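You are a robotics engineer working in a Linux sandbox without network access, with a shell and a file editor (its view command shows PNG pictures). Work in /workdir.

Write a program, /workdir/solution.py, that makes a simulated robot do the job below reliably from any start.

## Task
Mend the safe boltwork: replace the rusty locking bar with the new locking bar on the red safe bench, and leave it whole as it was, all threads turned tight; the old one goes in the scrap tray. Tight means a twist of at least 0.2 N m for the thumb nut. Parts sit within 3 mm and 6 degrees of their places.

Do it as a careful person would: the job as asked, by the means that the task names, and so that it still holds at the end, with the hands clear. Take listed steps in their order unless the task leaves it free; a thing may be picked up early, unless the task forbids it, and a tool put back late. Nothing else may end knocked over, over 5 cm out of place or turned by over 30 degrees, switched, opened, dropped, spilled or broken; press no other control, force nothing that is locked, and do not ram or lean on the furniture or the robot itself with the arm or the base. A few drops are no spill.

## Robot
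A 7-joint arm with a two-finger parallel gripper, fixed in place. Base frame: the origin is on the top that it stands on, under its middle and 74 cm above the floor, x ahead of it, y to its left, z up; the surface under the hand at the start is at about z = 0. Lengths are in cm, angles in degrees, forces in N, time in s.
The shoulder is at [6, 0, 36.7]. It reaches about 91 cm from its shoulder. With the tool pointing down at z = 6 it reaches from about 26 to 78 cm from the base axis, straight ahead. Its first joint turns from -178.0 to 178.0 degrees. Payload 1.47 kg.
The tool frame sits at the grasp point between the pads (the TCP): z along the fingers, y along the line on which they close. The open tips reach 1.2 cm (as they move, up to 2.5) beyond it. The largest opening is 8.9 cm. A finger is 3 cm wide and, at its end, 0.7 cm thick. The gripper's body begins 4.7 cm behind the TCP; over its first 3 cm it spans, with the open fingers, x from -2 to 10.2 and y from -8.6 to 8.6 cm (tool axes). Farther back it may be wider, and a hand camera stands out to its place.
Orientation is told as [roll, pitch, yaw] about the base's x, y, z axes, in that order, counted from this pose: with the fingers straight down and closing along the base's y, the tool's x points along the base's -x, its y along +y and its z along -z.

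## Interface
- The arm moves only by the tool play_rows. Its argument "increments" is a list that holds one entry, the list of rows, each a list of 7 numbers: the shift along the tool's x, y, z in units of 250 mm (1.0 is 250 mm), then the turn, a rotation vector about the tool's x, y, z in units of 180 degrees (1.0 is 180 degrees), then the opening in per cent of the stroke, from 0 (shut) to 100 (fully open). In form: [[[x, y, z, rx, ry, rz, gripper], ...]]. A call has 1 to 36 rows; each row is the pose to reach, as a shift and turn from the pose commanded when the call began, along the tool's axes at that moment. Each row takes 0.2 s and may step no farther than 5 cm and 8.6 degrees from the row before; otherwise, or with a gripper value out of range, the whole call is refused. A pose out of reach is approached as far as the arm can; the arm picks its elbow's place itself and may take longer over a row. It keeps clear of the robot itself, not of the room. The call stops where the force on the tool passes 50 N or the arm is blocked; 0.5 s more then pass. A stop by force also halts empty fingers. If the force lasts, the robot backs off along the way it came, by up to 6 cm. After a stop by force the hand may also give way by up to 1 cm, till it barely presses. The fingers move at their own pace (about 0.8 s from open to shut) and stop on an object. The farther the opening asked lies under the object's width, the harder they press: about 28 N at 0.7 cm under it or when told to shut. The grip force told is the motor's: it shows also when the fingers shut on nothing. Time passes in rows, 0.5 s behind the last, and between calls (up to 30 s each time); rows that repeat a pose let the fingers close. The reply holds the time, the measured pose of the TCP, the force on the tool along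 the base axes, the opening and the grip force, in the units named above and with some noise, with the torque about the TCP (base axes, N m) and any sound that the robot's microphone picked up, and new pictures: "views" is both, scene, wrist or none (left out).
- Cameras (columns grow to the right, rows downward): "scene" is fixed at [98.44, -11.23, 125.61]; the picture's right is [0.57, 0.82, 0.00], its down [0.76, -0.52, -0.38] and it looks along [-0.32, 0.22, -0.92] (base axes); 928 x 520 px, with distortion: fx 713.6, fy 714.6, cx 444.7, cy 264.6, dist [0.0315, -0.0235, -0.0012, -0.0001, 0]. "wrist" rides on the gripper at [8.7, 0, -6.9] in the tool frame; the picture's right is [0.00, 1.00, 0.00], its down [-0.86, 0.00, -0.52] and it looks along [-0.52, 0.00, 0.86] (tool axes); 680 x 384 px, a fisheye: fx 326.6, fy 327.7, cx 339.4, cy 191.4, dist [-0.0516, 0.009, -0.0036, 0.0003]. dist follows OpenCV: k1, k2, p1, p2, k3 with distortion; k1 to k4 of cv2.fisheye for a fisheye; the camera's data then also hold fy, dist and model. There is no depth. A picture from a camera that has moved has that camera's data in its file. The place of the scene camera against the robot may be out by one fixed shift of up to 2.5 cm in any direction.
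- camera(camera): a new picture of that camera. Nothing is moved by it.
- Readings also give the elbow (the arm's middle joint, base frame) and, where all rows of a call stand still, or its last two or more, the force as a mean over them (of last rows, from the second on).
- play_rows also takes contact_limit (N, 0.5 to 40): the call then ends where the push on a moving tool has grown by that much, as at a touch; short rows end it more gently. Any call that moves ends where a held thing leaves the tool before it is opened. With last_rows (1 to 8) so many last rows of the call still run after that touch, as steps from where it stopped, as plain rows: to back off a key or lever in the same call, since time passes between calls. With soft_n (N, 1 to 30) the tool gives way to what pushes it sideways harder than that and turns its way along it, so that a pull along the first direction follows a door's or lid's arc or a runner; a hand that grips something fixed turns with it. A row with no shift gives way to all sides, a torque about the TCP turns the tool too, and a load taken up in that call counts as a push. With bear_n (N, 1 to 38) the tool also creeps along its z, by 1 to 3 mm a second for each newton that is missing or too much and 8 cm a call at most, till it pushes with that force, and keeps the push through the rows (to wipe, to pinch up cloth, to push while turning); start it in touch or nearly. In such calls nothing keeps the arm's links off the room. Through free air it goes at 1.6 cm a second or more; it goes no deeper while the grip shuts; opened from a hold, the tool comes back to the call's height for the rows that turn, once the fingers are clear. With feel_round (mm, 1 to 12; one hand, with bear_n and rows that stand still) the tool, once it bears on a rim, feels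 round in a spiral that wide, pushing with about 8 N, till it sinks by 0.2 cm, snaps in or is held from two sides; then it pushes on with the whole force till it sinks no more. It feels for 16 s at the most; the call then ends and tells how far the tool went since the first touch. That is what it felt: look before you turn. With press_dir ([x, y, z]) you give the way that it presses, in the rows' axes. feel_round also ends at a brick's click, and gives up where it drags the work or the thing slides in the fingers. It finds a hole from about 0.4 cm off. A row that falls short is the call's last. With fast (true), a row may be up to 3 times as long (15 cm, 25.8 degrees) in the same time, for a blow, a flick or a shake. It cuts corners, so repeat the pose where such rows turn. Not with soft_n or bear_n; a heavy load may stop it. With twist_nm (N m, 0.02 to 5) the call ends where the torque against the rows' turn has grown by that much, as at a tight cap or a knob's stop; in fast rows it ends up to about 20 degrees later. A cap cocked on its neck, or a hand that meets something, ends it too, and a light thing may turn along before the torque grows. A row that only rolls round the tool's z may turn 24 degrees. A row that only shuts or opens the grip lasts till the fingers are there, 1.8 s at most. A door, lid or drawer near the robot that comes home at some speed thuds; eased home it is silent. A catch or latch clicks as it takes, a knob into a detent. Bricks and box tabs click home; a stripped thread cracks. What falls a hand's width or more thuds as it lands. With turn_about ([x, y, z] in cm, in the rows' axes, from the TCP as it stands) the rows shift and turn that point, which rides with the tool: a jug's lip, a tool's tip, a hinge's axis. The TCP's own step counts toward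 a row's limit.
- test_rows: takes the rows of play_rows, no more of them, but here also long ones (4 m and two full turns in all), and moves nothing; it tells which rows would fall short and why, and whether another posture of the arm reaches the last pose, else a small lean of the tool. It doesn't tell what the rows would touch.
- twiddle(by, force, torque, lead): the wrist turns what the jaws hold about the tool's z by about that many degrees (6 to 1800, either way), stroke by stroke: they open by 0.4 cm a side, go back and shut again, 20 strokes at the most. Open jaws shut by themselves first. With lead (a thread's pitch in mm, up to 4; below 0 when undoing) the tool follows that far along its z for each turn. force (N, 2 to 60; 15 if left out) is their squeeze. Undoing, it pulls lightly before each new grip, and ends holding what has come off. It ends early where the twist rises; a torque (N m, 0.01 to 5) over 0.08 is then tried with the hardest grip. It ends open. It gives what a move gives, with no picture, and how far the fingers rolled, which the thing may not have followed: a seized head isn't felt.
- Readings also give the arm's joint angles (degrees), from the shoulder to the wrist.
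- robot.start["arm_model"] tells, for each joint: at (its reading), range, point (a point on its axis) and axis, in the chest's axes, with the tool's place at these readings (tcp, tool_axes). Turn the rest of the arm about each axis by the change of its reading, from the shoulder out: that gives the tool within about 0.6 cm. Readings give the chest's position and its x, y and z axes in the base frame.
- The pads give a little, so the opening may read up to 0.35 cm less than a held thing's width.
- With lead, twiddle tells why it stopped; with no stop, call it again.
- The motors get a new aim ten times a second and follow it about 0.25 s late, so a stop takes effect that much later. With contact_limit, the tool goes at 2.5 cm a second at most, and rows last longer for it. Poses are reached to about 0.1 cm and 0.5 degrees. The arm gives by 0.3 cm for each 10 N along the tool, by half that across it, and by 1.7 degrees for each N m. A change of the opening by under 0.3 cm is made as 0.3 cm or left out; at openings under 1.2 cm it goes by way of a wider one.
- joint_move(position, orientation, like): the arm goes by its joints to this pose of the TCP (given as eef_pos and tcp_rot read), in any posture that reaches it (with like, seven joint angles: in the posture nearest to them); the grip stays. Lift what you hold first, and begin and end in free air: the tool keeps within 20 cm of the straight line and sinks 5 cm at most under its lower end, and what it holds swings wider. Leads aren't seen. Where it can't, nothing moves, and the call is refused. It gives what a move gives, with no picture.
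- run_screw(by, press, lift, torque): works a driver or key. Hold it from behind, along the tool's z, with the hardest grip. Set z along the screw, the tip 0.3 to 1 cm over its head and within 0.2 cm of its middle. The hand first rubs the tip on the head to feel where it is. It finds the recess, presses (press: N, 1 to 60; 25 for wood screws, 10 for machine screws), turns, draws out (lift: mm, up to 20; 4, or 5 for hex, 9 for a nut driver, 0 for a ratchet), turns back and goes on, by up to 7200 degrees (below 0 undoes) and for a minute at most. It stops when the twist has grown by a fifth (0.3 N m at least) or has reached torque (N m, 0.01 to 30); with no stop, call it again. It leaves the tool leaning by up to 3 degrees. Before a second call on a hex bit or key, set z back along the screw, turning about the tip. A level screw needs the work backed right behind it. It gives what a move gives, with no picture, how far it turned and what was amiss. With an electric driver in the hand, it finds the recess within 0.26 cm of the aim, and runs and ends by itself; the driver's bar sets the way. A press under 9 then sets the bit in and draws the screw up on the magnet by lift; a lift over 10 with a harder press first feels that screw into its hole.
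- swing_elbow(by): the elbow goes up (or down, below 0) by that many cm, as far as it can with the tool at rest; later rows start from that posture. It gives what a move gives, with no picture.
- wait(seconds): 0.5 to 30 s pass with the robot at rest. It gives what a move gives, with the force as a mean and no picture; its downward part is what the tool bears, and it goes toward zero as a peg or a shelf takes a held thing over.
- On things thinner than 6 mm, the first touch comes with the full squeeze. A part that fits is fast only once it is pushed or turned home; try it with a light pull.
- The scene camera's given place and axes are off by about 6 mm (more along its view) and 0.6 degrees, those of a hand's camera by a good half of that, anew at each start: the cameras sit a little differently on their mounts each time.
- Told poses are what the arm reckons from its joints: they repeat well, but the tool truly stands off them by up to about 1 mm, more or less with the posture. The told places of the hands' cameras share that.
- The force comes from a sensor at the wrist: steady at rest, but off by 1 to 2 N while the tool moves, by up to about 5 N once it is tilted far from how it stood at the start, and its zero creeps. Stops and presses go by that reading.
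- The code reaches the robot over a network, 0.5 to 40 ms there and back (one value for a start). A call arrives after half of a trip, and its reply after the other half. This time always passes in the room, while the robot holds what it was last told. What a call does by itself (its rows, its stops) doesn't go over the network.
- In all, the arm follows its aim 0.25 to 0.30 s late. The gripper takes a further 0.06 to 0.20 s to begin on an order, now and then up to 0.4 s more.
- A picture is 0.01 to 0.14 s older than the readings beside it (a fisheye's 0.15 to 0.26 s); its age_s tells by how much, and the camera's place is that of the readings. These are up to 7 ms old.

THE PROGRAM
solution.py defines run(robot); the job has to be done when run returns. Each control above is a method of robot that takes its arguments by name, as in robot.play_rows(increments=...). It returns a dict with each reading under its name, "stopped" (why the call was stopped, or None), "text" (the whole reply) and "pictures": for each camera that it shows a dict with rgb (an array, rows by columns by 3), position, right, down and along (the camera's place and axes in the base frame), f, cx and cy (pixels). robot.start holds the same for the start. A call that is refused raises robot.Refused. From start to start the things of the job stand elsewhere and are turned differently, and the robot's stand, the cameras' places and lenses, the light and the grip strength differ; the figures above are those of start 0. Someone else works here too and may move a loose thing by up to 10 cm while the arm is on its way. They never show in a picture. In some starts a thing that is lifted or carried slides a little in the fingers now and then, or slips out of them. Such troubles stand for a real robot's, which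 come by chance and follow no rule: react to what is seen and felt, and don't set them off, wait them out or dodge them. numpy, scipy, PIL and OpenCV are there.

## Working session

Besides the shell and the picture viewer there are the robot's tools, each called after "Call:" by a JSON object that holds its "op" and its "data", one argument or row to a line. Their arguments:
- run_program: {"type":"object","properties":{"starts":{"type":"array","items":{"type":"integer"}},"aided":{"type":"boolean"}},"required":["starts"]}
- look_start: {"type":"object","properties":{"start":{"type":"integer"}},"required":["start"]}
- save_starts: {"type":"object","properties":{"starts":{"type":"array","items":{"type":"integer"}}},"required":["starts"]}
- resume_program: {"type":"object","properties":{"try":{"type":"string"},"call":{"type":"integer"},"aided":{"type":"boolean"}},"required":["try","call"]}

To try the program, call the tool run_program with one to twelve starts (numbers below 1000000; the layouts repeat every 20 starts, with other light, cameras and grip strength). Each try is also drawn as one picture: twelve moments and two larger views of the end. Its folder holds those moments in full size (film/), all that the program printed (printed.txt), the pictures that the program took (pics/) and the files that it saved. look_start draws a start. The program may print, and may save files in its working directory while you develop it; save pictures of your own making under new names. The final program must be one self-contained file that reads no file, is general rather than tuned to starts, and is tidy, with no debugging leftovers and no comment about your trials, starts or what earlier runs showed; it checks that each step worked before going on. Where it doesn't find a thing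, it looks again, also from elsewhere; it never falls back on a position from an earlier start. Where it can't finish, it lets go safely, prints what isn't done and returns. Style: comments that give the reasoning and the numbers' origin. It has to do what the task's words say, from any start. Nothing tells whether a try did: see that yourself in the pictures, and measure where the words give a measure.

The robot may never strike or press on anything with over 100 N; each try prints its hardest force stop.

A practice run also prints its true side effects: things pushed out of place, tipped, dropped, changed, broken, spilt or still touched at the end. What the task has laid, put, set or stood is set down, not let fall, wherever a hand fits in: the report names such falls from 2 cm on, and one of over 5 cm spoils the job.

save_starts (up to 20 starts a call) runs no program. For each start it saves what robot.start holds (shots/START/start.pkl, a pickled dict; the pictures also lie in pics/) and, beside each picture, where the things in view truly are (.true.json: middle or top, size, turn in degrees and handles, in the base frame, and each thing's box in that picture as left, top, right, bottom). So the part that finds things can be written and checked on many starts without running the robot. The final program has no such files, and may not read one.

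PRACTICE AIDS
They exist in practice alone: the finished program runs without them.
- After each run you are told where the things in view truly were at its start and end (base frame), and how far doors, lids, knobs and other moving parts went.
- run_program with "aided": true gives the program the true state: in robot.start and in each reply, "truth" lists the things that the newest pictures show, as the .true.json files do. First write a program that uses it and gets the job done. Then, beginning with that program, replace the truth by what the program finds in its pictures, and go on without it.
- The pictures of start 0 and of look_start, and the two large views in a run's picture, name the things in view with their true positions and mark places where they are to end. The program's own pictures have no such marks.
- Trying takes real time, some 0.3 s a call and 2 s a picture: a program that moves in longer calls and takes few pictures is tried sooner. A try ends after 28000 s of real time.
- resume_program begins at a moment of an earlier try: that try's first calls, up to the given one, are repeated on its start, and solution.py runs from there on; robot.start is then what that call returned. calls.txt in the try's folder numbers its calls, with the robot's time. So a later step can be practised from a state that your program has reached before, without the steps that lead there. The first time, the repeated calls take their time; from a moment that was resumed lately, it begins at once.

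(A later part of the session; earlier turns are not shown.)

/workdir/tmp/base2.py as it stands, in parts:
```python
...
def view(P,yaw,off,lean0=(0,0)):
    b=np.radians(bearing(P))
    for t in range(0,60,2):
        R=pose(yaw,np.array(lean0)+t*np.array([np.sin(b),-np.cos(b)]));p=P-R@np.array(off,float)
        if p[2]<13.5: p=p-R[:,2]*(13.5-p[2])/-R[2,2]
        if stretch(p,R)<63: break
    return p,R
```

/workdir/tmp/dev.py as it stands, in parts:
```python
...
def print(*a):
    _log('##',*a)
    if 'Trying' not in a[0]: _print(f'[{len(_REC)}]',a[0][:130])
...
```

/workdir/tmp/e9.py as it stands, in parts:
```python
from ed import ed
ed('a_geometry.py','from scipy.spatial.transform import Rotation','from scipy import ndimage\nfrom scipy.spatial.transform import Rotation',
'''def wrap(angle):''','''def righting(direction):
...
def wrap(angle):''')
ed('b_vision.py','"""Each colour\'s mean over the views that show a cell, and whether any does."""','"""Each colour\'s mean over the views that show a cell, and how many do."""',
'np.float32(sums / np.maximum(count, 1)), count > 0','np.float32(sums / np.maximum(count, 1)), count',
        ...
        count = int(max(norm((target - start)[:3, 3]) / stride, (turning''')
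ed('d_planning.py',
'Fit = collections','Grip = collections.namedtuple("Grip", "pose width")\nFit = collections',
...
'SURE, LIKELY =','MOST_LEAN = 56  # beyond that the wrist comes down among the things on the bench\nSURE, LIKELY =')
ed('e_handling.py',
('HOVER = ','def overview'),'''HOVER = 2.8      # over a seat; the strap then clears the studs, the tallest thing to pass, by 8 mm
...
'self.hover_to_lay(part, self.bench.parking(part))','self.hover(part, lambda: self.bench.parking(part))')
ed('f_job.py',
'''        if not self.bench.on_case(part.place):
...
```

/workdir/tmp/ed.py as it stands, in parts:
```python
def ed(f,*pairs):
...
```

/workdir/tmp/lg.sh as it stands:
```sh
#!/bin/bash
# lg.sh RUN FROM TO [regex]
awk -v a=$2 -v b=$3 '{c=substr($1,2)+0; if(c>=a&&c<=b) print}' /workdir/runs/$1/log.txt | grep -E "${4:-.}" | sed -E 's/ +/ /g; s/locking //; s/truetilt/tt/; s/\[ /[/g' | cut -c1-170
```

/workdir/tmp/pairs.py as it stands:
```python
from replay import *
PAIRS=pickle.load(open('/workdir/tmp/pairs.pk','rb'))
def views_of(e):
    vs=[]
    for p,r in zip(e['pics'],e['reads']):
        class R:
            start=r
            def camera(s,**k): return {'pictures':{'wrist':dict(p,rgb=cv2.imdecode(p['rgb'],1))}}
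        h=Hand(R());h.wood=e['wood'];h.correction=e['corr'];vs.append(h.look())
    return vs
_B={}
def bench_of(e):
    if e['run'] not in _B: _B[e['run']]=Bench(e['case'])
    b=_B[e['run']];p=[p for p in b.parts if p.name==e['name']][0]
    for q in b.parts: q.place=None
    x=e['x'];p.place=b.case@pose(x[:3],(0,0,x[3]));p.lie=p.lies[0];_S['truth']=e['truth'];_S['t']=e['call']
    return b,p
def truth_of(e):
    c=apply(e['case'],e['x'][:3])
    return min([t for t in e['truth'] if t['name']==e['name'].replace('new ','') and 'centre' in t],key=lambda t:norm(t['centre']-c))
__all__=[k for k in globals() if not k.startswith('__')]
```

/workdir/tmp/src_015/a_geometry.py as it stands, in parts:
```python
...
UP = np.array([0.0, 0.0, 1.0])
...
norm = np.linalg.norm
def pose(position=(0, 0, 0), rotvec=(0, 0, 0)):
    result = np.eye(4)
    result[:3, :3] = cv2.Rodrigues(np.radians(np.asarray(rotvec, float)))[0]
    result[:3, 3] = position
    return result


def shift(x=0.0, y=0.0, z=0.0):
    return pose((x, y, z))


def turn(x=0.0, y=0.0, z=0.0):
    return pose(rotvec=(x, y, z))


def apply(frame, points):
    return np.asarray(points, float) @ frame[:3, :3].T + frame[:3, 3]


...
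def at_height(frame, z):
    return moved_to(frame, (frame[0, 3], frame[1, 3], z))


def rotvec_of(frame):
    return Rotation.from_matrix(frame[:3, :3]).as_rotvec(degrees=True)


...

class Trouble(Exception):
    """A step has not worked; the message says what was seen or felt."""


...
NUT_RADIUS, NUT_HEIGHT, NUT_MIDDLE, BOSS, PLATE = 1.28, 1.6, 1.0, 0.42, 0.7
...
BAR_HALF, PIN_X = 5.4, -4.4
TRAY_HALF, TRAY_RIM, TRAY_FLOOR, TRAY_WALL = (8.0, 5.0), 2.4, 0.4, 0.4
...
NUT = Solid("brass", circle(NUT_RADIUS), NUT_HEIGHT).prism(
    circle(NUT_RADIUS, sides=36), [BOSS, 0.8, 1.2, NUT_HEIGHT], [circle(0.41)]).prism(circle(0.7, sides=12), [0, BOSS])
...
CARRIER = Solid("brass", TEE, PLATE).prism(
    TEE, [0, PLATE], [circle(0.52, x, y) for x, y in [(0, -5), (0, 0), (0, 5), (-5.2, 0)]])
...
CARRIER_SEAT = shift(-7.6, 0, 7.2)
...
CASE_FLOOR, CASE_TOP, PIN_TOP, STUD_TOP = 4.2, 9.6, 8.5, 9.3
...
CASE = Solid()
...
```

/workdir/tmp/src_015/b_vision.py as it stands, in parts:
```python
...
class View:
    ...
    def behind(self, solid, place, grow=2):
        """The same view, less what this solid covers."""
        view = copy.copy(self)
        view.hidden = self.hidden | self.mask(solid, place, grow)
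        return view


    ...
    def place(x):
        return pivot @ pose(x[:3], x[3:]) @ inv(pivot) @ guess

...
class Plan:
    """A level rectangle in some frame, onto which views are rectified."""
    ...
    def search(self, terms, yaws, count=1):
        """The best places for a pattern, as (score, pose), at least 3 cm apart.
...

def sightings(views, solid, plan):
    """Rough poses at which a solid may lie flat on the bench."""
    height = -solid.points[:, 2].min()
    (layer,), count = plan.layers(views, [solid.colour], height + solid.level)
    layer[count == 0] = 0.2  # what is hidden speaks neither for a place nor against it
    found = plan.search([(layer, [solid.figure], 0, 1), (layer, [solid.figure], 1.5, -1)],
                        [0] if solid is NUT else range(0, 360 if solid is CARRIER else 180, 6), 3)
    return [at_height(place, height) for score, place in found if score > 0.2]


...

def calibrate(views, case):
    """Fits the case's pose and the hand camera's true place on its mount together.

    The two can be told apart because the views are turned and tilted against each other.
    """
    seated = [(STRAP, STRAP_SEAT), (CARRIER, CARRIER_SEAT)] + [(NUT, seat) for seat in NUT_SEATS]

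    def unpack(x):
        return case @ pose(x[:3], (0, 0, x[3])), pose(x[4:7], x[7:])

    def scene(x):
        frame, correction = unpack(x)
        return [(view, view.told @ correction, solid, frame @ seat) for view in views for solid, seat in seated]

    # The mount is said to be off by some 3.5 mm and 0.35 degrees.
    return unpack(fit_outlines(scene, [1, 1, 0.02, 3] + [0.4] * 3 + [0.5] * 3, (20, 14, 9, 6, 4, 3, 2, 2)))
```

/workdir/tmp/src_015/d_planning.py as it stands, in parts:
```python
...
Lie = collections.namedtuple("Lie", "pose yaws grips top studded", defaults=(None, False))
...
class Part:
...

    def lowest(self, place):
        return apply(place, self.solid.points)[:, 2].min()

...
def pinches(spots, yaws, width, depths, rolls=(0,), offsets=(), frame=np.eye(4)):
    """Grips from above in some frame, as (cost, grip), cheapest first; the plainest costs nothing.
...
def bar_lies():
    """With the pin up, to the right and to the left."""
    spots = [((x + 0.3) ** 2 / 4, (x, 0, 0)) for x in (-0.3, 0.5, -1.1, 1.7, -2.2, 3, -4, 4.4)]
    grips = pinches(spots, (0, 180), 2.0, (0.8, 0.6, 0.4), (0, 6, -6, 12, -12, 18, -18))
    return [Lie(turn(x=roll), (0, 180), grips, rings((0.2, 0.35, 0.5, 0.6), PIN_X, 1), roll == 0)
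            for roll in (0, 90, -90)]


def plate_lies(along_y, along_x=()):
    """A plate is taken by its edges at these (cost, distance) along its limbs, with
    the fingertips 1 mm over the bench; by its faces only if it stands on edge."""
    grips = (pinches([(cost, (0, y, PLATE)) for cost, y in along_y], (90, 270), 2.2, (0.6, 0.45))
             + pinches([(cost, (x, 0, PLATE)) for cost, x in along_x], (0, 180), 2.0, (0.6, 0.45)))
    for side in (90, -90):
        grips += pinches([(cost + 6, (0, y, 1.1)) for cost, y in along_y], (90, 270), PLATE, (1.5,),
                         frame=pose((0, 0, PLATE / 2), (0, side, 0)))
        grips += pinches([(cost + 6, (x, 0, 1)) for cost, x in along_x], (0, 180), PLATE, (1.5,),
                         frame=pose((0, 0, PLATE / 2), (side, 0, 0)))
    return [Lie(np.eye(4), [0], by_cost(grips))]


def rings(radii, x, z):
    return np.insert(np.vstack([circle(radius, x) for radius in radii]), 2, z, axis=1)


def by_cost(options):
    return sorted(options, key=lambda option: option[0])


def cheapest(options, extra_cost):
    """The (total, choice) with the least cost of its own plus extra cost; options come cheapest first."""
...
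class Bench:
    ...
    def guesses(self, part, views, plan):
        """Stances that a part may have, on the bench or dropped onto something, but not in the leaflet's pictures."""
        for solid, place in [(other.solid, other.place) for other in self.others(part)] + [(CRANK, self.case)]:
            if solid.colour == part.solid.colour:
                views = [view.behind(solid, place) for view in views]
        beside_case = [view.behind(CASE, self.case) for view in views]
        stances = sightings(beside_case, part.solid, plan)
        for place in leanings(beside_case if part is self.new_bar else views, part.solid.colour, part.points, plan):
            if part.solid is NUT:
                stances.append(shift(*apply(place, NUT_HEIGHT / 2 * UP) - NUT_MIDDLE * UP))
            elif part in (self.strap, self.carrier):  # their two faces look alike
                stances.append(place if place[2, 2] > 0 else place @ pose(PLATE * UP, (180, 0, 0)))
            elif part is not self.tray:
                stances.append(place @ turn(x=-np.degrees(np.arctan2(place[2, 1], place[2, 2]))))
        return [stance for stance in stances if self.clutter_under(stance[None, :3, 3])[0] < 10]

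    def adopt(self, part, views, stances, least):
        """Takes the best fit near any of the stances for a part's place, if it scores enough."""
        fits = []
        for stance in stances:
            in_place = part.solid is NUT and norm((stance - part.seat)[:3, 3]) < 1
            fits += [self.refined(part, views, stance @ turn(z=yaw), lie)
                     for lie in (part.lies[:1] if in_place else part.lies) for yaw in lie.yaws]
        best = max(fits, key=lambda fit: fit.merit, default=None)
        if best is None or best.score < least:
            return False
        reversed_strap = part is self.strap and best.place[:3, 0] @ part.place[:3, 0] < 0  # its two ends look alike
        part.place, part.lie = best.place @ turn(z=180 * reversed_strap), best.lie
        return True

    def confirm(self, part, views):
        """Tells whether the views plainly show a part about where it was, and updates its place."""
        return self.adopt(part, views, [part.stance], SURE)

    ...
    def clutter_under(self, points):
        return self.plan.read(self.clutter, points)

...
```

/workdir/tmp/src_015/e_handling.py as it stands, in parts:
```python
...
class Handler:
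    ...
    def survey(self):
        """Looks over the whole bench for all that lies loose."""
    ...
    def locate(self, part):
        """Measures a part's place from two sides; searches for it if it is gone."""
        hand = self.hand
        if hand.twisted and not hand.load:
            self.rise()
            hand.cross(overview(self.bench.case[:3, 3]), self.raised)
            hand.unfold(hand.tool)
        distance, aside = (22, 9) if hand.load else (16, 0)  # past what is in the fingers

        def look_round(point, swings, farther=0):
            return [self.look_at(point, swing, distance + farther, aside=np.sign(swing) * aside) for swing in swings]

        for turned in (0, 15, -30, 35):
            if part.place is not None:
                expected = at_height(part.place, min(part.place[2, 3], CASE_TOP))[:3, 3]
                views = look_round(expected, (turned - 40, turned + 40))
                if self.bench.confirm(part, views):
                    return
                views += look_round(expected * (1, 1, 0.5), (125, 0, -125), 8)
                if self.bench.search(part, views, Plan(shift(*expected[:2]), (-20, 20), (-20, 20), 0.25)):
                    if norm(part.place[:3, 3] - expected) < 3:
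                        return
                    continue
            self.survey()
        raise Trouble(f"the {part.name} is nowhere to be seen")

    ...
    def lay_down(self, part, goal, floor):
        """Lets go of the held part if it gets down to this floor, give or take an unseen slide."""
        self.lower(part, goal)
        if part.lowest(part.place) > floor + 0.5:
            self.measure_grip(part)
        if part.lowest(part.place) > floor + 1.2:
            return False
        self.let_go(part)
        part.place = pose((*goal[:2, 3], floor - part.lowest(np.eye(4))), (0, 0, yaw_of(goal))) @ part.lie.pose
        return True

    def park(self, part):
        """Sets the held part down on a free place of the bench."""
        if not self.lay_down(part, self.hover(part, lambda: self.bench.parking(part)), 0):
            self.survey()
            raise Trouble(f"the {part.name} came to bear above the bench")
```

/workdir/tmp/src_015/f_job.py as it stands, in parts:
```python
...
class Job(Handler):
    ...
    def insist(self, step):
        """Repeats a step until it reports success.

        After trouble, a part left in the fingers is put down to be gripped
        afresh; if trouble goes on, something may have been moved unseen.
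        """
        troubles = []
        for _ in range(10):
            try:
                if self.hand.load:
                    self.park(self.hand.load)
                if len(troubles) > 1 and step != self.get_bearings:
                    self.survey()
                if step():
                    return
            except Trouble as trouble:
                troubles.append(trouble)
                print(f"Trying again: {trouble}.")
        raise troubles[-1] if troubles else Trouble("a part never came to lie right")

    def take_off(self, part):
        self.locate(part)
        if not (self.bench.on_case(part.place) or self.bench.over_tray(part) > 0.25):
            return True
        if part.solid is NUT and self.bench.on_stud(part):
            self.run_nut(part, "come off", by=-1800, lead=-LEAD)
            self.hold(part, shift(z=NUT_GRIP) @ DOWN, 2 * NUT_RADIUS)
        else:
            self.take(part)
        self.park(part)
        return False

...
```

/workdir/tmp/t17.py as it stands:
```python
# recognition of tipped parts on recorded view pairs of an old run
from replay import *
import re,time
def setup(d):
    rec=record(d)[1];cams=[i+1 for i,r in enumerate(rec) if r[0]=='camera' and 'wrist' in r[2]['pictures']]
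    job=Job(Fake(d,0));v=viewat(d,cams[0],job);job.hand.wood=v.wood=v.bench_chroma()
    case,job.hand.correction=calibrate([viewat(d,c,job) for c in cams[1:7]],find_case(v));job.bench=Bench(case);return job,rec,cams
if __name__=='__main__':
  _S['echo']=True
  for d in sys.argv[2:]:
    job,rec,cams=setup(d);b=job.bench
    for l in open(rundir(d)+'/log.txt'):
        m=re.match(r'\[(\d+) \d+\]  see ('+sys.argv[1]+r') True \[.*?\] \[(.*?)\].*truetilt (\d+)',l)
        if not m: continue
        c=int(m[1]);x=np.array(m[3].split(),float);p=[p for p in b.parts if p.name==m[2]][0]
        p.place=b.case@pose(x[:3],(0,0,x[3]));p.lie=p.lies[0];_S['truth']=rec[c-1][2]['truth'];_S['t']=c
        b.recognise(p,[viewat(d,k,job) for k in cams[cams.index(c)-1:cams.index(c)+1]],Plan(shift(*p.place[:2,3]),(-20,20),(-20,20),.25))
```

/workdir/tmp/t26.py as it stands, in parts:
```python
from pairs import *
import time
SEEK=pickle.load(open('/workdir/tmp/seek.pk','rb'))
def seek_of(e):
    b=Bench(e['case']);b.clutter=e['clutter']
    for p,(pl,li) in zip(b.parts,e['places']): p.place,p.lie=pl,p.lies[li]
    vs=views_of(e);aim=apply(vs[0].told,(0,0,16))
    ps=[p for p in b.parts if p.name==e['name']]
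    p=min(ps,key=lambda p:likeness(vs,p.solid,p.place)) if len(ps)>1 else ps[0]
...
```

```bash
cd /workdir && cat > tmp/e10.py <<'E'
import sys;sys.path.insert(0,'/workdir/tmp')
from ed import ed
ed('b_vision.py',("def sightings(","def calibrate("),'''def sightings(views, solid, plan, floors):
    """Rough poses at which a solid may lie flat, on a floor at one of these heights."""
    found = []
    for height in np.array(floors) - solid.points[:, 2].min():
        (layer,), count = plan.layers(views, [solid.colour], height + solid.level)
        layer[count == 0] = 0.2  # what is hidden speaks neither for a place nor against it
        places = plan.search([(layer, [solid.figure], 0, 1), (layer, [solid.figure], 1.5, -1)],
                             [0] if solid is NUT else range(0, 360 if solid is CARRIER else 180, 6), 3)
        found += [(-score, at_height(place, height)) for score, place in places if score > 0.2]
    return [place for _, place in by_cost(found)]


def leanings(views, solid, area):
    """Rough poses of a solid that may lean any way: a random search for poses
    at which the views agree on its colour just inside its faces but not outside."""
    plan = Plan(area.frame, area.xs[[0, -1]], area.ys[[0, -1]], 0.5)
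    layers = [plan.layers(views, [solid.colour], z) for z in np.arange(0, 13, plan.cell)]
    space = np.array([np.where(count > 1, layer ** 2, 0.2) for (layer,), count in layers]).T
    seeds = np.argwhere(space > 0.5)
    if not len(seeds):
        return []
    random = np.random.default_rng(0)
    faces, middle = random.permutation(len(solid.centres))[:60], solid.points.mean(0)
    inner, outer = ((solid.centres + depth * solid.normals - middle)[faces].T / plan.cell for depth in (-0.4, 0.9))

    def rate(centres, attitudes):
        means = [ndimage.map_coordinates(space, (attitudes @ spokes + centres[..., None]).swapaxes(0, 1), order=1).mean(1)
                 for spokes in (inner, outer)]
        return means[0] - 0.7 * means[1]

    # The best hundred of a first draw climb on, each by itself, with 30 ever smaller trials a round.
    centres, attitudes = random.choice(seeds, 10000), Rotation.random(10000, random).as_matrix()
    best = np.argsort(-rate(centres, attitudes))[:100]
    for scatter in np.geomspace(1, 0.15, 12):
        steps = random.normal(0, scatter, (3000, 6)) * (np.arange(3000) % 30 > 0)[:, None]
        centres = centres[best.repeat(30)] + 1.5 * steps[:, :3]
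        attitudes = Rotation.from_rotvec(15 * steps[:, 3:], degrees=True).as_matrix() @ attitudes[best.repeat(30)]
        scores = rate(centres, attitudes)
        best = np.arange(0, 3000, 30) + scores.reshape(100, 30).argmax(1)
    corner = plan.frame @ shift(*plan.grid[0, 0])
    return [corner @ pose(centres[i] * plan.cell, rotvec_of(attitudes[i])) @ shift(*-middle)
            for i in best[np.argsort(-scores[best])] if scores[i] > 0.2]


''')
ed('d_planning.py','''def by_cost(options):
    return sorted(options, key=lambda option: option[0])


''','',
("        beside_case = [view.behind(CASE","    def adopt("),'''        beside_case = [view.behind(CASE, self.case) for view in views]
        searches = [sightings(beside_case, part.solid, plan, [0])]
        if part is not self.tray:
            views = beside_case if part is self.new_bar else views  # the case is full of steel
            searches += [sightings(views, part.solid, plan, (TRAY_RIM, CASE_FLOOR, CARRIER_SEAT[2, 3], PIN_TOP)),
                         leanings(views, part.solid, plan)]
        stances = []
        for places in searches:
            enough = len(stances) + 2
            for stance in map(part.stance_like, places):
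                new = all(norm(apply(stance - other, part.points), axis=1).max() > 1.5 for other in stances)
                if len(stances) < enough and new and self.clutter_under(stance[None, :3, 3])[0] < 10:
                    stances.append(stance)
        return stances

''',
"    def lowest(self, place):",'''    def stance_like(self, place):
        """A stance in which the part fills about the same space as at this pose."""
        if self.solid is NUT:
            return shift(*apply(place, NUT_MIDDLE * UP) - NUT_MIDDLE * UP)
        if len(self.lies) == 1:  # a plate's two faces look alike
            return place if place[2, 2] > 0 else place @ pose(PLATE * UP, (180, 0, 0))
        return place @ turn(x=-np.degrees(np.arctan2(place[2, 1], place[2, 2])))

    def lowest(self, place):''')
ed('a_geometry.py','class Trouble(','''def by_cost(options):
    return sorted(options, key=lambda option: option[0])


class Trouble(''')
E
cat tmp/ed.py; python3 tmp/e10.py; grep -n -B3 "def calibrate" src/b_vision.py; grep -n -B3 "def adopt" src/d_planning.py; python3 tmp/t26.py bolt | cut -c1-150
```

```text
def ed(f,*pairs):
    p='/workdir/src/'+f if not f.startswith('/') else f;s=open(p).read()
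    for a,b in zip(pairs[::2],pairs[1::2]):
        if isinstance(a,tuple):
            assert s.count(a[0])==1,('start',s.count(a[0]),a[0]);i=s.index(a[0]);j=s.index(a[1],i+len(a[0])) if a[1] else len(s);s=s[:i]+b+s[j:]
        else:
            assert s.count(a)==1,(s.count(a),a);s=s.replace(a,b)
    open(p,'w').write(s)
358-            for i in best[np.argsort(-scores[best])] if scores[i] > 0.2]
359-
360-
361:def calibrate(views, case):
250-                    stances.append(stance)
251-        return stances
252-
253:    def adopt(self, part, views, stances, least):
015_start34 [0 152]  seek bolt carrier True 1.39(1.37)/0 [-8.3 -1.7  8.4 -0.1 11.7] err [-0.02 -0.   -0.07] yaw 0 truetilt 11 0.3
015_start34 [0 240]  seek bolt carrier True 1.39(1.37)/0 [-8.3 -1.7  8.4 -0.1 11.6] err [-0.03  0.01 -0.03] yaw 0 truetilt 11 0.3
015_start34 [0 328]  seek bolt carrier True 1.39(1.37)/0 [-8.3 -1.7  8.4 -0.1 11.7] err [-0.02 -0.02 -0.05] yaw 0 truetilt 11 0.3
015_start34 [0 415]  seek bolt carrier True 1.38(1.36)/0 [-8.3 -1.7  8.4 -0.2 11.7] err [-0.03  0.01 -0.03] yaw 0 truetilt 11 0.3
015_start34 [0 618]  seek bolt carrier True 1.58(1.56)/0 [-11.  -18.1  -0.   -8.5   0. ] err [-0.    0.03 -0.05] yaw -0 truetilt 0 0.5
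015_start40 [0 146]  seek bolt carrier True 1.52(1.50)/0 [-17.4 -14.1   0.  126.6   0. ]  0.5
015_start40 [0 333]  seek bolt carrier True 1.55(1.53)/0 [-17.3 -14.2   0.  126.7   0. ] err [ 0.03 -0.03 -0.05] yaw -0 truetilt 180 0.5
015_start52 [0 149]  seek bolt carrier True 1.49(1.47)/0 [-20.9 -18.4   0.  -37.1   0. ] err [ 0.    0.07 -0.05] yaw -1 truetilt 0 0.5
015_start56 [0 412]  seek bolt carrier True 1.42(1.40)/0 [-33.2 -10.9   0.  -61.8   0. ]  0.5
015_start56 [0 443]  seek bolt carrier True 1.23(1.21)/0 [-16.2  -3.7   7.4 -18.9   2.4]  0.4
015_start56 [0 530]  seek bolt carrier True 1.26(1.24)/0 [-16.2  -3.7   7.4 -18.7   2.1]  0.3
015_start56 [0 619]  seek bolt carrier True 1.25(1.23)/0 [-16.2  -3.7   7.4 -18.8   2.1]  0.4
015_start56 [0 709]  seek bolt carrier True 1.25(1.23)/0 [-16.2  -3.7   7.4 -18.8   2. ]  0.3
015_start56 [0 799]  seek bolt carrier True 1.25(1.23)/0 [-16.2  -3.7   7.4 -18.8   1.9]  0.4
015_start56 [0 891]  seek bolt carrier True 1.26(1.24)/0 [-16.2  -3.7   7.4 -18.7   2. ]  0.4
015_start56 [0 982]  seek bolt carrier True 1.25(1.23)/0 [-16.2  -3.7   7.4 -18.8   2.1]  0.3
015_start56 [0 1074]  seek bolt carrier True 1.25(1.23)/0 [-16.2  -3.7   7.4 -18.7   2. ]  0.3
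```

```bash
cd /workdir && (for n in thumb guide; do python3 tmp/t26.py $n; done > tmp/o1.txt) & (cd /workdir; for n in rusty new; do python3 tmp/t26.py $n; done; python3 tmp/t24.py) > /workdir/tmp/o2.txt; wait; cd /workdir; cat tmp/o1.txt tmp/o2.txt | sed -E 's/ +/ /g; s/locking //; s/truetilt/tt/; s/015_start//'| cut -c1-160
```

```text
34 [0 59] seek thumb nut True 1.30(1.30)/2 1.03(1.07)/1 0.91(1.19)/0 [ 5. -3.2 1.6 134.6 180. ] err [0.04 0.05 0. ] yaw 46 tt 180 2.6
34 [0 95] seek thumb nut True 1.22(1.22)/1 1.02(1.02)/2 0.71(0.99)/0 [ 9.2 -2.7 1.2 -102.1 90. ] err [0. 0.08 0.08] yaw 91 tt 90 2.7
34 [0 696] seek thumb nut True 1.06(1.06)/1 0.98(0.98)/2 0.70(0.98)/0 [ 18.3 -12.9 1.2 174.2 90. ] 2.2
40 [0 93] seek thumb nut True 1.33(1.33)/2 1.03(1.13)/1 0.86(1.14)/0 [ 1.2 -12.9 1.6 135.3 180. ] 1.6
40 [0 518] seek thumb nut True 1.33(1.31)/0 1.02(1.32)/2 0.95(1.01)/1 [ 3.9 -13.9 0. -45.2 0. ] err [0.05 0.05 0. ] yaw -95 tt 0 2.5
49 [0 425] seek thumb nut True 1.20(1.20)/1 0.93(0.97)/2 0.65(0.96)/0 [ 8.9 -15.6 1.3 123.3 90. ] err [-0.04 0.1 0.08] yaw 90 tt 90 1.6
49 [0 491] seek thumb nut True 1.40(1.38)/0 1.09(1.39)/2 0.92(1.01)/1 [ 12. -14.7 0. -0.2 0. ] err [-0.07 0.08 0. ] yaw -162 tt 0 2.0
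52 [0 58] seek thumb nut True 1.33(1.31)/0 1.02(1.32)/2 0.93(0.99)/1 [ 1.2 -22.6 0. -90.1 0. ] err [-0.03 -0.02 0. ] yaw 71 tt 0 2.8
52 [0 95] seek thumb nut True 1.33(1.31)/0 1.05(1.35)/2 0.98(1.06)/1 [ 8.3 -16.8 0. -89.7 0. ] err [-0.07 -0.04 0. ] yaw -43 tt 0 2.7
52 [0 362] seek thumb nut True 1.28(1.26)/0 0.97(1.27)/2 0.87(0.94)/1 [ 5.6 -6. 0. -89.5 0. ] err [-0.01 -0.03 0. ] yaw -96 tt 0 1.5
56 [0 60] seek thumb nut True 1.21(1.27)/2 1.01(1.20)/0 0.97(1.07)/1 [ 10. -17.4 1.6 135.7 180. ] 2.1
56 [0 98] seek thumb nut True 0.94(0.94)/1 0.80(0.80)/2 0.50(0.78)/0 [ 14.5 8.5 1.5 -54.7 90. ] 1.8
34 [0 124] seek guide strap True 1.41(1.39)/0 [ -0.6 -19.5 -0. 40.8 0. ] err [ 0.02 0.08 -0.05] yaw 0 tt 180 0.4
40 [0 384] seek guide strap True 1.42(1.40)/0 [-2.2 -2.3 7.3 3.6 0. ] err [ 0.05 0.03 -0.02] yaw -0 tt 1 0.2
40 [0 431] seek guide strap True 1.19(1.17)/0 [ -21.9 -22.8 1.1 -150.7 86.2] err [-0.03 -0.06 -0.04] yaw -177 tt 90 0.4
44 [0 127] seek guide strap True 1.51(1.49)/0 [ -9. -17.7 -0. 46. 0. ] 0.4
49 [0 137] seek guide strap True 1.53(1.51)/0 [ -5.9 -16.8 0. -89. 0. ] err [-0.05 0.04 -0.05] yaw 0 tt 0 0.4
52 [0 185] seek rusty bar True 1.27(1.25)/0 0.93(1.01)/1 0.89(1.19)/2 [-3.2 -0. 6.2 0.9 0. ] err [-0.09 -0.01 -0.05] yaw -1 tt 0 3.4
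56 [0 212] seek rusty bar True 1.18(1.16)/0 0.93(0.99)/2 0.92(1.00)/1 [-3.2 -0. 6.1 -0.4 0. ] 2.4
40 [0 210] seek new bar True 1.17(1.17)/2 1.11(1.11)/1 0.95(0.93)/0 [ 2. -16. 1. -1.8 90. ] 2.5
44 [0 211] seek new bar True 1.03(1.01)/0 0.70(0.70)/2 0.69(0.69)/1 [ 18.5 -17.6 1. 46.8 0. ] 2.4
49 [0 226] seek new bar True 1.15(1.13)/0 0.78(1.08)/2 0.77(1.07)/1 [ -3.3 15.9 1. 147.1 0. ] err [-0.03 0.08 -0.05] yaw 0 tt 0 2.5
52 [0 239] seek new bar True 1.12(1.10)/0 0.74(1.04)/2 0.73(1.03)/1 [ 20.1 -13.7 1. -17.2 0. ] err [-0.06 0.04 -0.05] yaw -1 tt 0 2.5
56 [0 270] seek new bar True 1.04(1.04)/2 1.01(1.01)/1 0.85(0.83)/0 [ 10.2 -2.4 2.4 -115.3 93.5] 2.4
[0 162] see rusty bar True 1.05(1.05)/2 1.05(1.05)/1 0.78(1.06)/0 [ 6. -0.8 5.4 123.9 90.2] err [-0.89 -0.34 -0.01] yaw -36 tt 90 1.3
[0 170] survey rusty bar True 1.00(1.00)/1 0.98(0.98)/2 0.71(0.99)/0 [ 6. -0.8 5.5 37.9 89.2] err [-0.29 0.83 0.07] yaw -122 tt 90 2.5
[0 174] see rusty bar True 1.00(1.00)/1 0.97(0.97)/2 0.67(0.95)/0 [ 6. -0.9 5.4 61.1 89.3] err [-0.3 0.77 -0.03] yaw -99 tt 90 1.4
[0 182] survey rusty bar True 1.13(1.13)/1 1.02(1.02)/2 0.75(1.03)/0 [ 6.1 -0.8 5.4 44. 89.8] err [ 0.05 0.09 -0.01] yaw -116 tt 90 2.6
[0 186] see rusty bar True 1.13(1.13)/1 1.06(1.06)/2 0.78(1.06)/0 [ 6.1 -0.8 5.3 29.4 89.6] err [ 0.02 0.09 -0.06] yaw -131 tt 90 1.3
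[0 198] see rusty bar True 1.26(1.26)/2 1.15(1.15)/1 0.86(1.14)/0 [ 6. -0.8 5.4 73.1 90. ] err [-0. 0.05 -0.03] yaw -87 tt 90 1.3
[0 198] seek rusty bar True 1.21(1.21)/2 1.05(1.05)/1 0.77(1.05)/0 [ 6.1 -0.8 5.4 37.7 89.9] err [ 0. 0.03 -0. ] yaw -122 tt 90 3.3
3.931140899658203
[0 319] see bolt carrier True 1.46(1.44)/0 [-15.5 -11.3 3.6 36.6 43.6] 0.2
[0 328] survey bolt carrier True 1.20(1.18)/0 [-15.5 -11.3 3.7 37.1 42.9] 0.3
[0 332] see bolt carrier True 1.44(1.42)/0 [-15.5 -11.3 3.5 36.8 43.4] 0.2
[0 340] survey bolt carrier True 1.21(1.19)/0 [-15.5 -11.3 3.7 36.7 43.5] 0.3
[0 344] see bolt carrier True 1.42(1.40)/0 [-15.5 -11.3 3.5 36.8 43.5] 0.2
[0 344] seek bolt carrier True 1.40(1.38)/0 [-15.5 -11.3 3.6 36.9 43.5] 0.4
1.5253019332885742
[0 410] see guide strap True 1.38(1.36)/0 [ -2.9 -14.6 2.6 18.7 22.6] err [-0.02 0.1 0.04] yaw -1 tt 21 0.2
[0 414] see guide strap True 1.27(1.25)/0 [ -3.1 -14.8 2.7 24. 16.5] err [-0.03 -0.06 0.1 ] yaw 4 tt 21 0.2
[0 414] survey guide strap True 1.39(1.37)/0 [ -2.9 -14.7 2.6 19.2 22.1] err [-0. 0.05 -0.02] yaw -1 tt 21 0.3
1.0862131118774414
```

```bash
cd /workdir && tmp/lg.sh 015_start40 199 300 'new|##|way|pinch'; echo; tmp/lg.sh 015_start40 371 495 'strap|##'; echo; tmp/lg.sh 015_start40 575 760 'nut|##'
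```

```text
[199 741] INJECT new bar [4.5 -16. 8.9] 0.0
[199 741] ## Trying again: the new bar has left the fingers.
[204 751] see new bar False 0.39(0.39)/2 0.29(0.29)/1 0.09(0.37)/0 0.2
[210 765] seek new bar True 1.16(1.16)/2 1.11(1.11)/1 0.96(0.94)/0 [2. -16. 1. -1.8 90. ] 2.6
[214 775] see new bar True 1.20(1.20)/2 1.14(1.14)/1 0.97(0.95)/0 [2. -16. 1. -2.1 90. ] 0.2
[214 775] grip new bar 2.0 [-4. -1.9 0. ] lean 0 [0.93 3.4 ] 0.9
[219 785] check new bar 1.23 0.04
[220 787] ## Trying again: the hand was stopped short of its aim.
[231 805] survey new bar True 1.12(1.12)/2 1.06(1.06)/1 1.03(1.02)/0 [2.1 -16. 1. -1.6 90. ] 0.3
[235 813] see new bar True 1.17(1.17)/2 1.11(1.11)/1 0.96(0.94)/0 [2. -16. 1. -2.3 90. ] 0.2
[235 813] grip new bar 2.0 [-4. -1.9 0. ] lean 0 [0.26 3.4 ] 0.7
[240 822] check new bar 1.15 0.04
[244 830] ## Trying again: the fingers missed the new bar.
[254 846] survey new bar True 1.11(1.11)/2 1.06(1.06)/1 0.80(1.08)/0 [2.3 -16.7 1. -3.9 90. ] 0.3
[258 854] see new bar True 1.18(1.18)/2 1.12(1.12)/1 0.97(0.95)/0 [2.2 -16.7 1. -4.1 90. ] 0.2
[258 854] grip new bar 2.0 [-0.3 -1.9 -0.2] lean 6 [1.46 3.4 ] 0.6
[262 862] check new bar 1.09 0.3
[272 880] held new bar [0. 0. -0.] turn 0.0 err [0.05 -0.02 0. ] yaw 0 tt 90
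[274 886] lower new bar 0.05 [-2.9 0. 6.2 0. 90. ]
[298 933] pinch (7.9, 0) True

[371 1081] INJECT guide strap [0. 0. 13.1] 0.0
[371 1081] ## Trying again: the guide strap has left the fingers.
[376 1088] see guide strap False 0.52(0.50)/0 0.0
[384 1103] seek guide strap True 0.93(0.91)/0 [-2.3 -2.4 7.1 4. 108.2] err [-0.19 -0.33 -0.67] yaw 0 tt 1 0.2
[388 1111] see guide strap True 1.21(1.19)/0 [-2. -2.3 7.9 3.6 132.1] err [0.02 0.01 0.05] yaw -0 tt 1 0.0
[388 1111] grip guide strap 0.7 [-2.5 0.8 0.4] lean 50 [0.82 2.1 ] 0.1
[394 1123] check guide strap 0.54 0.81
[396 1127] ## Trying again: the guide strap can't be put in its place from this grip.
[402 1138] held guide strap SLID [0.06 -0.01 0.33] turn -3.34 err [-0.04 0.31 0.21] yaw -5 tt 134
[407 1144] held guide strap [0.05 0. 0.34] turn -3.65 err [-0.05 0.3 0.21] yaw -5 tt 134
[409 1150] lower guide strap -0.19 [-21. -22.5 3. -138.4 45. ]
[420 1170] survey guide strap False 1.00(0.98)/0 0.0
[420 1170] survey guide strap True 1.01(0.99)/0 [-21.5 -22.6 1.7 -155.1 44.6] err [0.18 0.43 0.85] yaw 179 tt 90 0.2
[424 1179] see guide strap False 0.70(0.68)/0 0.0
[431 1193] seek guide strap True 1.19(1.17)/0 [-21.9 -22.8 1.1 -151.2 86. ] err [-0.04 -0.06 -0.04] yaw -177 tt 90 0.4
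[431 1193] grip guide strap 0.7 [-2.1 0. 0.4] lean 4 [0.02 2.1 ] 0.1
[435 1204] check guide strap 1.54 0.21
[437 1208] ## Trying again: the guide strap can't be put in its place from this grip.
[442 1216] held guide strap [-0.06 -0.01 0. ] turn -0.42 err [0.02 0.09 0.08] yaw -1 tt 135
[444 1222] lower guide strap -0.04 [-21. -22.5 0.9 -147.2 45. ]
[455 1242] survey guide strap True 1.32(1.30)/0 [-21.3 -22.9 0. -146.8 0. ] err [0.03 -0.02 -0.05] yaw 0 tt 180 0.1
[460 1251] see guide strap True 1.58(1.56)/0 [-21.3 -22.8 0. -146.6 0. ] err [-0.05 -0.05 -0.05] yaw 0 tt 180 0.1
[460 1251] grip guide strap 2.2 [-0. 0. 2.6] lean 0 [0. 3.6] 0.0
[465 1261] check guide strap 1.59 0.05
[474 1277] held guide strap [0.17 -0.03 0.05] turn 0.4 err [0. 0.03 0.15] yaw -0 tt 179
[476 1283] lower guide strap 0.11 [-0. 0. 7.3 0. 0. ]
[492 1310] see guide strap True 1.30(1.28)/0 [0.1 -0. 7.3 -0.4 0. ] err [0.05 0.02 -0.01] yaw -0 tt 180 0.1

[575 1617] ## Trying again: the thumb nut has left the fingers.
[580 1626] see thumb nut True 1.37(1.37)/2 0.98(1.26)/0 0.98(1.05)/1 [1.4 -12.4 2.1 -74.4 180. ] err [0.19 -0.08 0.44] yaw 157 tt 180 0.3
[580 1626] grip thumb nut 2.5 [0.3 -0.1 -1.3] lean 10 [0.08 3.9 ] 0.2
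[585 1637] check thumb nut 1.26 0.44
[590 1647] ## Trying again: the fingers missed the thumb nut.
[599 1662] survey thumb nut True 1.29(1.31)/2 1.07(1.28)/0 1.07(1.18)/1 [1.6 -12.3 1.6 -74.3 180. ] err [0.08 0.02 0. ] yaw 143 tt 180 0.5
[603 1669] see thumb nut True 1.42(1.42)/2 1.17(1.28)/1 1.00(1.28)/0 [1.5 -12.3 1.6 -74.2 180. ] err [-0. -0.01 0. ] yaw 143 tt 180 0.3
[603 1669] grip thumb nut 2.5 [0.3 -0.2 -1.3] lean 10 [0.03 3.9 ] 0.2
[607 1678] check thumb nut 1.19 0.04
[615 1696] held thumb nut [-0. -0. -0.] turn -0.0 err [0.01 -0.16 -0.06] yaw -15 tt 120
[617 1700] lower thumb nut 0.04 [-6. -16.5 1.9 -177.5 120. ]
[629 1720] survey thumb nut True 1.35(1.35)/2 1.08(1.18)/1 0.96(1.24)/0 [-3.6 -16.2 1.6 2.5 180. ] err [0.09 0.02 0. ] yaw 163 tt 180 0.5
[633 1728] see thumb nut True 1.43(1.43)/2 1.17(1.29)/1 0.96(1.24)/0 [-3.7 -16.2 1.6 2.7 180. ] err [0.02 -0.03 0. ] yaw 163 tt 180 0.2
[633 1728] grip thumb nut 2.5 [-0.6 -0.2 -1.4] lean 38 [0.1 3.9] 0.0
[638 1738] check thumb nut 1.46 0.05
[646 1755] held thumb nut [-0. -0. -0.] turn -0.0 err [0.01 -0.05 0.14] yaw 131 tt 110
[648 1759] lower thumb nut 0.17 [-6. -16.5 1.7 -132.5 109.5]
[660 1781] survey thumb nut True 1.16(1.16)/1 1.04(1.04)/2 0.76(1.04)/0 [-6.2 -16.8 1.3 45.6 90. ] err [0.07 -0.05 0.08] yaw -92 tt 90 0.5
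[664 1788] see thumb nut True 1.23(1.23)/1 0.97(0.97)/2 0.63(0.91)/0 [-6.2 -16.8 1.3 48. 90. ] err [0.06 -0.04 0.08] yaw -90 tt 90 0.3
[664 1788] grip thumb nut 2.5 [-2.4 -0. 1.2] lean 30 [0.3 3.9] 0.0
[670 1802] check thumb nut 0.99 0.16
[677 1816] held thumb nut SLID [-0.33 -0. -0.08] turn -16.5 err [0.04 -0.07 0.33] yaw -152 tt 37
[682 1825] held thumb nut [-0.33 -0. -0.08] turn -16.5 err [-0.02 -0.03 0.31] yaw -150 tt 43
[684 1828] lower thumb nut 0.42 [-7.5 -16.5 0.3 136.6 27.2]
[696 1849] survey thumb nut True 1.21(1.33)/1 1.18(1.18)/2 0.90(1.18)/0 [-8.4 -15.6 1.8 136.3 125.4] err [-0.28 0.01 0.18] yaw -149 tt 47 0.5
[700 1856] see thumb nut True 1.22(1.36)/1 0.97(1.07)/2 0.69(1.07)/0 [-7.3 -16.7 0.5 136.3 48.5] err [-0.02 -0.06 -0.05] yaw -149 tt 47 0.3
[700 1856] grip thumb nut 2.5 [-1.7 -0. 2.3] lean 3 [0. 3.9] 0.0
[704 1864] check thumb nut 1.32 0.16
[711 1879] held thumb nut SLID [-0.27 0. 0.04] turn -3.0 err [0. 0.16 0.09] yaw -157 tt 12
[716 1886] held thumb nut [-0.27 0. 0.04] turn -3.0 err [0.03 0.11 0.07] yaw -157 tt 8
[718 1890] lower thumb nut 0.17 [-6. -16.5 0.3 47.5 6.1]
[731 1914] survey thumb nut True 1.24(1.23)/0 1.02(1.02)/1 0.98(1.27)/2 [-6.1 -16.8 0. 47.4 0. ] err [0.08 0. 0. ] yaw -158 tt 0 0.5
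[735 1921] see thumb nut True 1.45(1.43)/0 1.14(1.44)/2 1.07(1.16)/1 [-6.1 -16.7 0. 47.4 0. ] err [0.04 0.05 -0. ] yaw -158 tt 0 0.3
[735 1921] grip thumb nut 2.6 [0. -0. 2.8] lean 0 [0. 4.] 0.6
[739 1930] check thumb nut 1.35 0.07
[748 1946] held thumb nut [-0. 0. 0.] turn 0.0 err [0.14 0.03 0.01] yaw 112 tt 0
[750 1950] lower thumb nut 0.01 [-0. 2.5 8.7 -30. 0. ]
[760 1964] survey thumb nut False 1.05(1.03)/0 0.1
[760 1964] survey thumb nut True 1.06(1.04)/0 [0.1 2.5 8.8 -44.9 0. ] err [0.18 0.06 0.04] yaw 98 tt 0 0.1
```

```bash
cd /workdir && tmp/lg.sh 015_start44 28 100 'nut|##|twid'; echo; tmp/lg.sh 015_start49 28 110 'nut|##|twid'; grep -l 'too hard' runs/*/log.txt; cat tmp/calls.py; python3 tmp/calls.py 015_start44 33 56
```

```text
[30 49] see thumb nut True 1.36(1.34)/0 [-0.1 -2.5 8. 0.1 0. ] err [-0.08 -0.04 0. ] yaw 0 tt 0 0.0
[35 124] twiddle -910.0 11.16 3.72 None
[38 199] twiddle -900.0 11.5 3.72 None
[41 253] twiddle -413.0 11.7 3.69 it turns too hard, or the strokes slip, at about 0.47 N m
[41 253] ## Trying again: turning the thumb nut ended early: it turns too hard, or the strokes slip, at about 0.47 N m.
[46 261] see thumb nut True 1.40(1.38)/0 [-0.1 -2.5 8.7 -0. 0. ] err [-0.06 -0.03 0.01] yaw -10 tt 0 0.1
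[50 335] twiddle -352.0 11.61 3.69 None
[53 346] twiddle -250.0 12.1 2.55 it has come off its thread and is still held
[58 359] INJECT thumb nut [-1.7 -17.7 6.6] 0.0
[58 359] ## Trying again: the thumb nut has left the fingers.
[67 374] survey thumb nut False 0.33(0.33)/1 0.32(0.30)/0 -0.01(0.29)/2 0.5
[67 374] survey thumb nut True 1.28(1.33)/0 1.12(1.27)/2 1.10(1.19)/1 [1.4 -21.3 -0. -45.3 0. ] 1.3
[71 385] see thumb nut True 1.36(1.36)/2 1.15(1.27)/1 1.01(1.29)/0 [1.4 -21.3 1.6 134.6 180. ] 0.3
[75 391] see thumb nut True 1.21(1.20)/0 [-0.1 2.5 8. -0.1 0. ] 0.0
[80 465] twiddle -910.0 11.09 3.84 None
[83 540] twiddle -900.0 11.78 3.72 None
[86 622] twiddle -707.0 12.31 2.61 it has come off its thread and is still held
[92 633] held thumb nut [0. -0. 0.] turn -0.0 
[94 637] lower thumb nut 0.29 [6. -3. 0. -18. 0.]

[32 50] see thumb nut True 1.32(1.30)/0 [-0.1 -2.5 8. -0.2 0. ] err [-0.1 0.03 -0.04] yaw -0 tt 0 0.1
[37 134] twiddle -911.0 11.18 3.72 None
[40 198] twiddle -720.0 11.49 3.72 None
[43 262] twiddle -720.0 11.68 3.72 None
[46 309] twiddle -182.0 11.66 3.72 it turns too hard, or the strokes slip, at about 0.40 N m
[46 309] ## Trying again: turning the thumb nut ended early: it turns too hard, or the strokes slip, at about 0.40 N m.
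[51 317] see thumb nut True 1.36(1.34)/0 [-0. -2.5 8.7 -0.5 0. ] err [-0.06 -0.01 0.03] yaw 177 tt 0 0.0
[55 393] twiddle -487.0 11.64 3.81 None
[58 412] twiddle -181.0 11.91 2.57 it has come off its thread and is still held
[62 423] INJECT thumb nut [8.9 -8.8 7.3] 0.0
[62 423] ## Trying again: the thumb nut has left the fingers.
[72 439] survey thumb nut False 0.22(0.22)/1 0.20(0.18)/0 -0.11(0.19)/2 0.4
[72 439] survey thumb nut True 1.02(1.02)/1 0.77(0.87)/2 0.67(0.86)/0 [5.3 -7.6 1.3 4. 90. ] err [-0.45 0.06 0.08] yaw -89 tt 90 1.3
[76 448] see thumb nut True 1.19(1.19)/1 0.91(0.91)/2 0.54(0.82)/0 [7.2 -7.6 1.3 -176.9 90. ] err [-0.15 0.04 0.08] yaw 90 tt 90 0.3
[81 456] see thumb nut True 1.27(1.25)/0 [-0.1 2.4 8. -0. 0. ] err [-0.11 -0.03 -0.02] yaw 0 tt 0 0.0
[86 530] twiddle -910.0 11.05 3.63 None
[89 593] twiddle -720.0 11.37 3.72 None
[92 641] twiddle -540.0 12.12 2.39 it has come off its thread and is still held
[101 657] held thumb nut [-0. -0. 0.] turn 0.0 err [0.04 0.05 0.11] yaw -156 tt 0
[103 661] lower thumb nut 0.17 [10.5 -15. 0. 4.6 0. ]
runs/009_start36/log.txt
runs/010_start36/log.txt
runs/015_start44/log.txt
runs/015_start49/log.txt
import sys,glob,pickle,numpy as np
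d,a,b=sys.argv[1],int(sys.argv[2]),int(sys.argv[3])
rec=pickle.load(open(glob.glob(f'/workdir/runs/{d}')[0]+'/rec.pkl','rb'))[1]
for i in range(a,b+1):
    n,k,o=rec[i-1]
    if isinstance(o,str): print(i,n,o);continue
    if n=='camera': print(i,n);continue
    k=dict(k);r=k.pop('increments',None)
    if r: r=(np.array(r[0][-1])*([25]*3+[180]*3+[.089])).round(1).tolist()
    ex=[l[:120] for l in o['text'].split('\n') if not l.startswith(('joints allow','stopped','mean')) and l.split(':')[0] not in ('time_s','eef_pos','tcp_rot','ft_force','ft_torque','width','grip_force','joint angles','elbow','chest position','chest axes')]
    print(i,n[:4],r,k or '',o['eef_pos'],'F',o['ft_force'],'w',o['width'],o['grip_force'],(o['stopped'] or '').replace('the force on the tool changed by as much as was asked','TOUCH').split(';')[0],ex or '')
33 play [0.0, 0.0, 3.3, -0.1, 0.0, 0.0, 3.8] {'contact_limit': 4.0} [55.84, 24.03, 10.75] F [-0.2, -0.4, 0.2] w 3.75 0.1  
34 play [-0.1, -0.0, -0.1, -0.1, 0.0, 0.0, 3.8] {'contact_limit': 4.0} [55.72, 24.05, 10.85] F [0.0, -0.4, 0.2] w 3.75 0.0  
35 twid None {'force': 30, 'by': -1800, 'lead': -1.25} [55.79, 23.99, 11.16] F [0.0, -0.4, 0.1] w 3.72 0.0  ['fingers rolled: -910.0', 'strokes: 6']
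36 camera
37 play [-0.0, 0.0, -0.1, 0.1, 0.7, -0.0, 3.7] {'contact_limit': 4.0} [55.8, 23.98, 11.25] F [0.1, -0.2, 0.1] w 3.72 0.0  
38 twid None {'force': 30, 'by': -1800, 'lead': -1.25} [55.81, 23.98, 11.5] F [0.0, -0.3, -0.2] w 3.72 0.0  ['fingers rolled: -900.0', 'strokes: 6']
39 camera
40 play [0.0, 0.0, -0.0, -0.0, 0.8, -0.0, 3.7] {'contact_limit': 4.0} [55.77, 24.03, 11.55] F [-0.1, -0.3, -0.2] w 3.72 0.0  
41 twid None {'force': 30, 'by': -1800, 'lead': -1.25} [55.79, 24.02, 11.7] F [0.0, -0.5, -0.4] w 3.69 0.2 it turns too hard, or the strokes slip, at about 0.47 N m ['fingers rolled: -413.0', 'strokes: 5']
42 play [-0.0, 0.0, -2.3, 0.0, -0.0, -0.0, 3.7] {'contact_limit': 20} [55.78, 23.98, 14.04] F [-0.1, -0.2, -0.4] w 3.69 0.1  
43 play [-0.2, -0.4, -1.6, 0.3, 0.2, 62.9, 3.7]  [55.38, 24.08, 15.56] F [0.0, -0.3, -0.2] w 3.69 0.0  
44 camera
45 play [0.3, 0.4, -0.0, -0.1, -0.2, -79.8, 3.7]  [55.6, 23.6, 15.6] F [0.1, -0.3, -0.4] w 3.69 0.0  
46 camera
47 play [0.5, -0.0, 1.6, 0.1, 0.2, 39.6, 3.8]  [55.66, 24.04, 14.0] F [0.1, -0.5, -0.5] w 3.69 0.2  
48 play [0.1, 0.1, 2.5, -0.1, 0.1, 0.0, 3.8] {'contact_limit': 4.0} [55.84, 23.99, 11.57] F [0.1, -0.3, -0.2] w 3.69 0.0  
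49 play [-0.0, -0.0, 0.1, 0.0, 0.1, 0.1, 3.8] {'contact_limit': 4.0} [55.82, 24.0, 11.49] F [0.1, -0.3, -0.2] w 3.69 0.0  
50 twid None {'force': 30, 'by': -1800, 'lead': -1.25} [55.75, 24.01, 11.61] F [0.2, -0.4, 0.2] w 3.69 0.1  ['fingers rolled: -352.0', 'strokes: 7']
51 camera
52 play [0.0, -0.0, 0.1, -0.1, -0.1, 0.0, 3.7] {'contact_limit': 4.0} [55.76, 24.0, 11.51] F [0.2, -0.5, 0.1] w 3.69 0.1  
53 twid None {'force': 30, 'by': -1800, 'lead': -1.25} [55.83, 24.05, 12.1] F [0.2, -0.2, -0.5] w 2.55 27.9 it has come off its thread and is still held ['fingers rolled: -250.0', 'strokes: 2']
54 play [0.0, 0.0, -1.2, -0.0, 0.0, -0.0, 0.0] {'contact_limit': 20} [55.8, 24.05, 13.35] F [0.2, -0.1, -0.6] w 2.55 27.9  
55 play [-8.7, 2.2, 5.2, 0.0, -0.0, 47.4, 0.0]  [62.12, 30.4, 8.08] F [0.1, -0.1, -0.5] w 2.55 28.1  
56 swin None {'by': 25} [62.17, 30.39, 8.13] F [0.2, -0.1, -0.5] w 2.55 27.8  ['out of reach, approached as far as the arm can: row 1']
```

```bash
cd /workdir && cat > tmp/e11.py <<'E'
import sys;sys.path.insert(0,'/workdir/tmp')
from ed import ed
ed('d_planning.py',('''    """With the pin up, to the right''','def plate_lies'),'''    """With the pin up, to the right and to the left; a pin that points sideways keeps the fingers off the head."""
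    spots = [((x + 0.3) ** 2 / 4, (x, 0, 0)) for x in (-0.3, 0.5, -1.1, 1.7, 3, 4.4, -2.2, -4)]
    anywhere, by_shank = (pinches(some, (0, 180), 2.0, (0.8, 0.6, 0.4), (0, 6, -6, 12, -12, 18, -18))
                          for some in (spots, spots[:-2]))
    top = rings((0.2, 0.35, 0.5, 0.6), PIN_X, 1)
    return [Lie(turn(x=roll), (0, 180), by_shank if roll else anywhere, top, not roll) for roll in (0, 90, -90)]


''')
ed('e_handling.py',('''        for turned in (0, 15, -30, 35):''','''        raise Trouble(f"the {part.name} is nowhere'''),'''        for turned in (0, 0, 15, -30, 35):
            if part.place is not None:
                expected = at_height(part.place, min(part.place[2, 3], CASE_TOP))[:3, 3]
                views = look_round(expected, (turned - 40, turned + 40))
                found = self.bench.confirm(part, views)
                if not found:
                    views += look_round(expected * (1, 1, 0.5), (125, 0, -125), 8)
                    found = self.bench.search(part, views, Plan(shift(*expected[:2]), (-20, 20), (-20, 20), 0.25))
                if found and norm(part.place[:3, 3] - expected) < (3 if turned else 1.5):
                    return
                if found:  # but off the pictures' middle, where it is measured less well
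                    continue
            self.survey()
''','''        """Lets go of the held part if it gets down to this floor, give or take an unseen slide."""''',
'''        """Lets go of the held part if it gets down to this floor, or stands on it with a bar's pin of 1.3."""''',
'floor + 1.2:','floor + 1.5:')
ed('f_job.py',('''        troubles = []
        for _ in range(10):''','''    def take_off'''),'''        troubles, surveyed = [], 1
        for _ in range(16):  # a nut that has landed upside down takes some eight rounds
            try:
                if self.hand.load:
                    self.park(self.hand.load)
                if len(troubles) > surveyed and step != self.get_bearings:
                    surveyed = len(troubles)
                    self.survey()
                if step():
                    return
            except Trouble as trouble:
                troubles.append(trouble)
                if len(troubles) == 8:
                    raise
                print(f"Trying again: {trouble}.")
        raise Trouble("a part never came to lie right")

''')
E
python3 tmp/e11.py && sed -i 's/troubles, surveyed = \[\], 1/troubles, surveyed = 0, 1/; s/len(troubles)/troubles/g; s/troubles.append(trouble)/troubles += 1/' src/f_job.py && sed -n '/def insist/,/def take_off/p' src/f_job.py && tmp/build.sh inject "{'thumb':.7,'guide':.3,'bolt':.3,'rusty':.6,'new':.7}" && cp -r src tmp/src_016
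```

```text
    def insist(self, step):
        """Repeats a step until it reports success.

        After trouble, a part left in the fingers is put down to be gripped
        afresh; if trouble goes on, something may have been moved unseen.
        """
        troubles, surveyed = 0, 1
        for _ in range(16):  # a nut that has landed upside down takes some eight rounds
            try:
                if self.hand.load:
                    self.park(self.hand.load)
                if troubles > surveyed and step != self.get_bearings:
                    surveyed = troubles
                    self.survey()
                if step():
                    return
            except Trouble as trouble:
                troubles += 1
                if troubles == 8:
                    raise
                print(f"Trying again: {trouble}.")
        raise Trouble("a part never came to lie right")

    def take_off(self, part):
1842 solution.py
```

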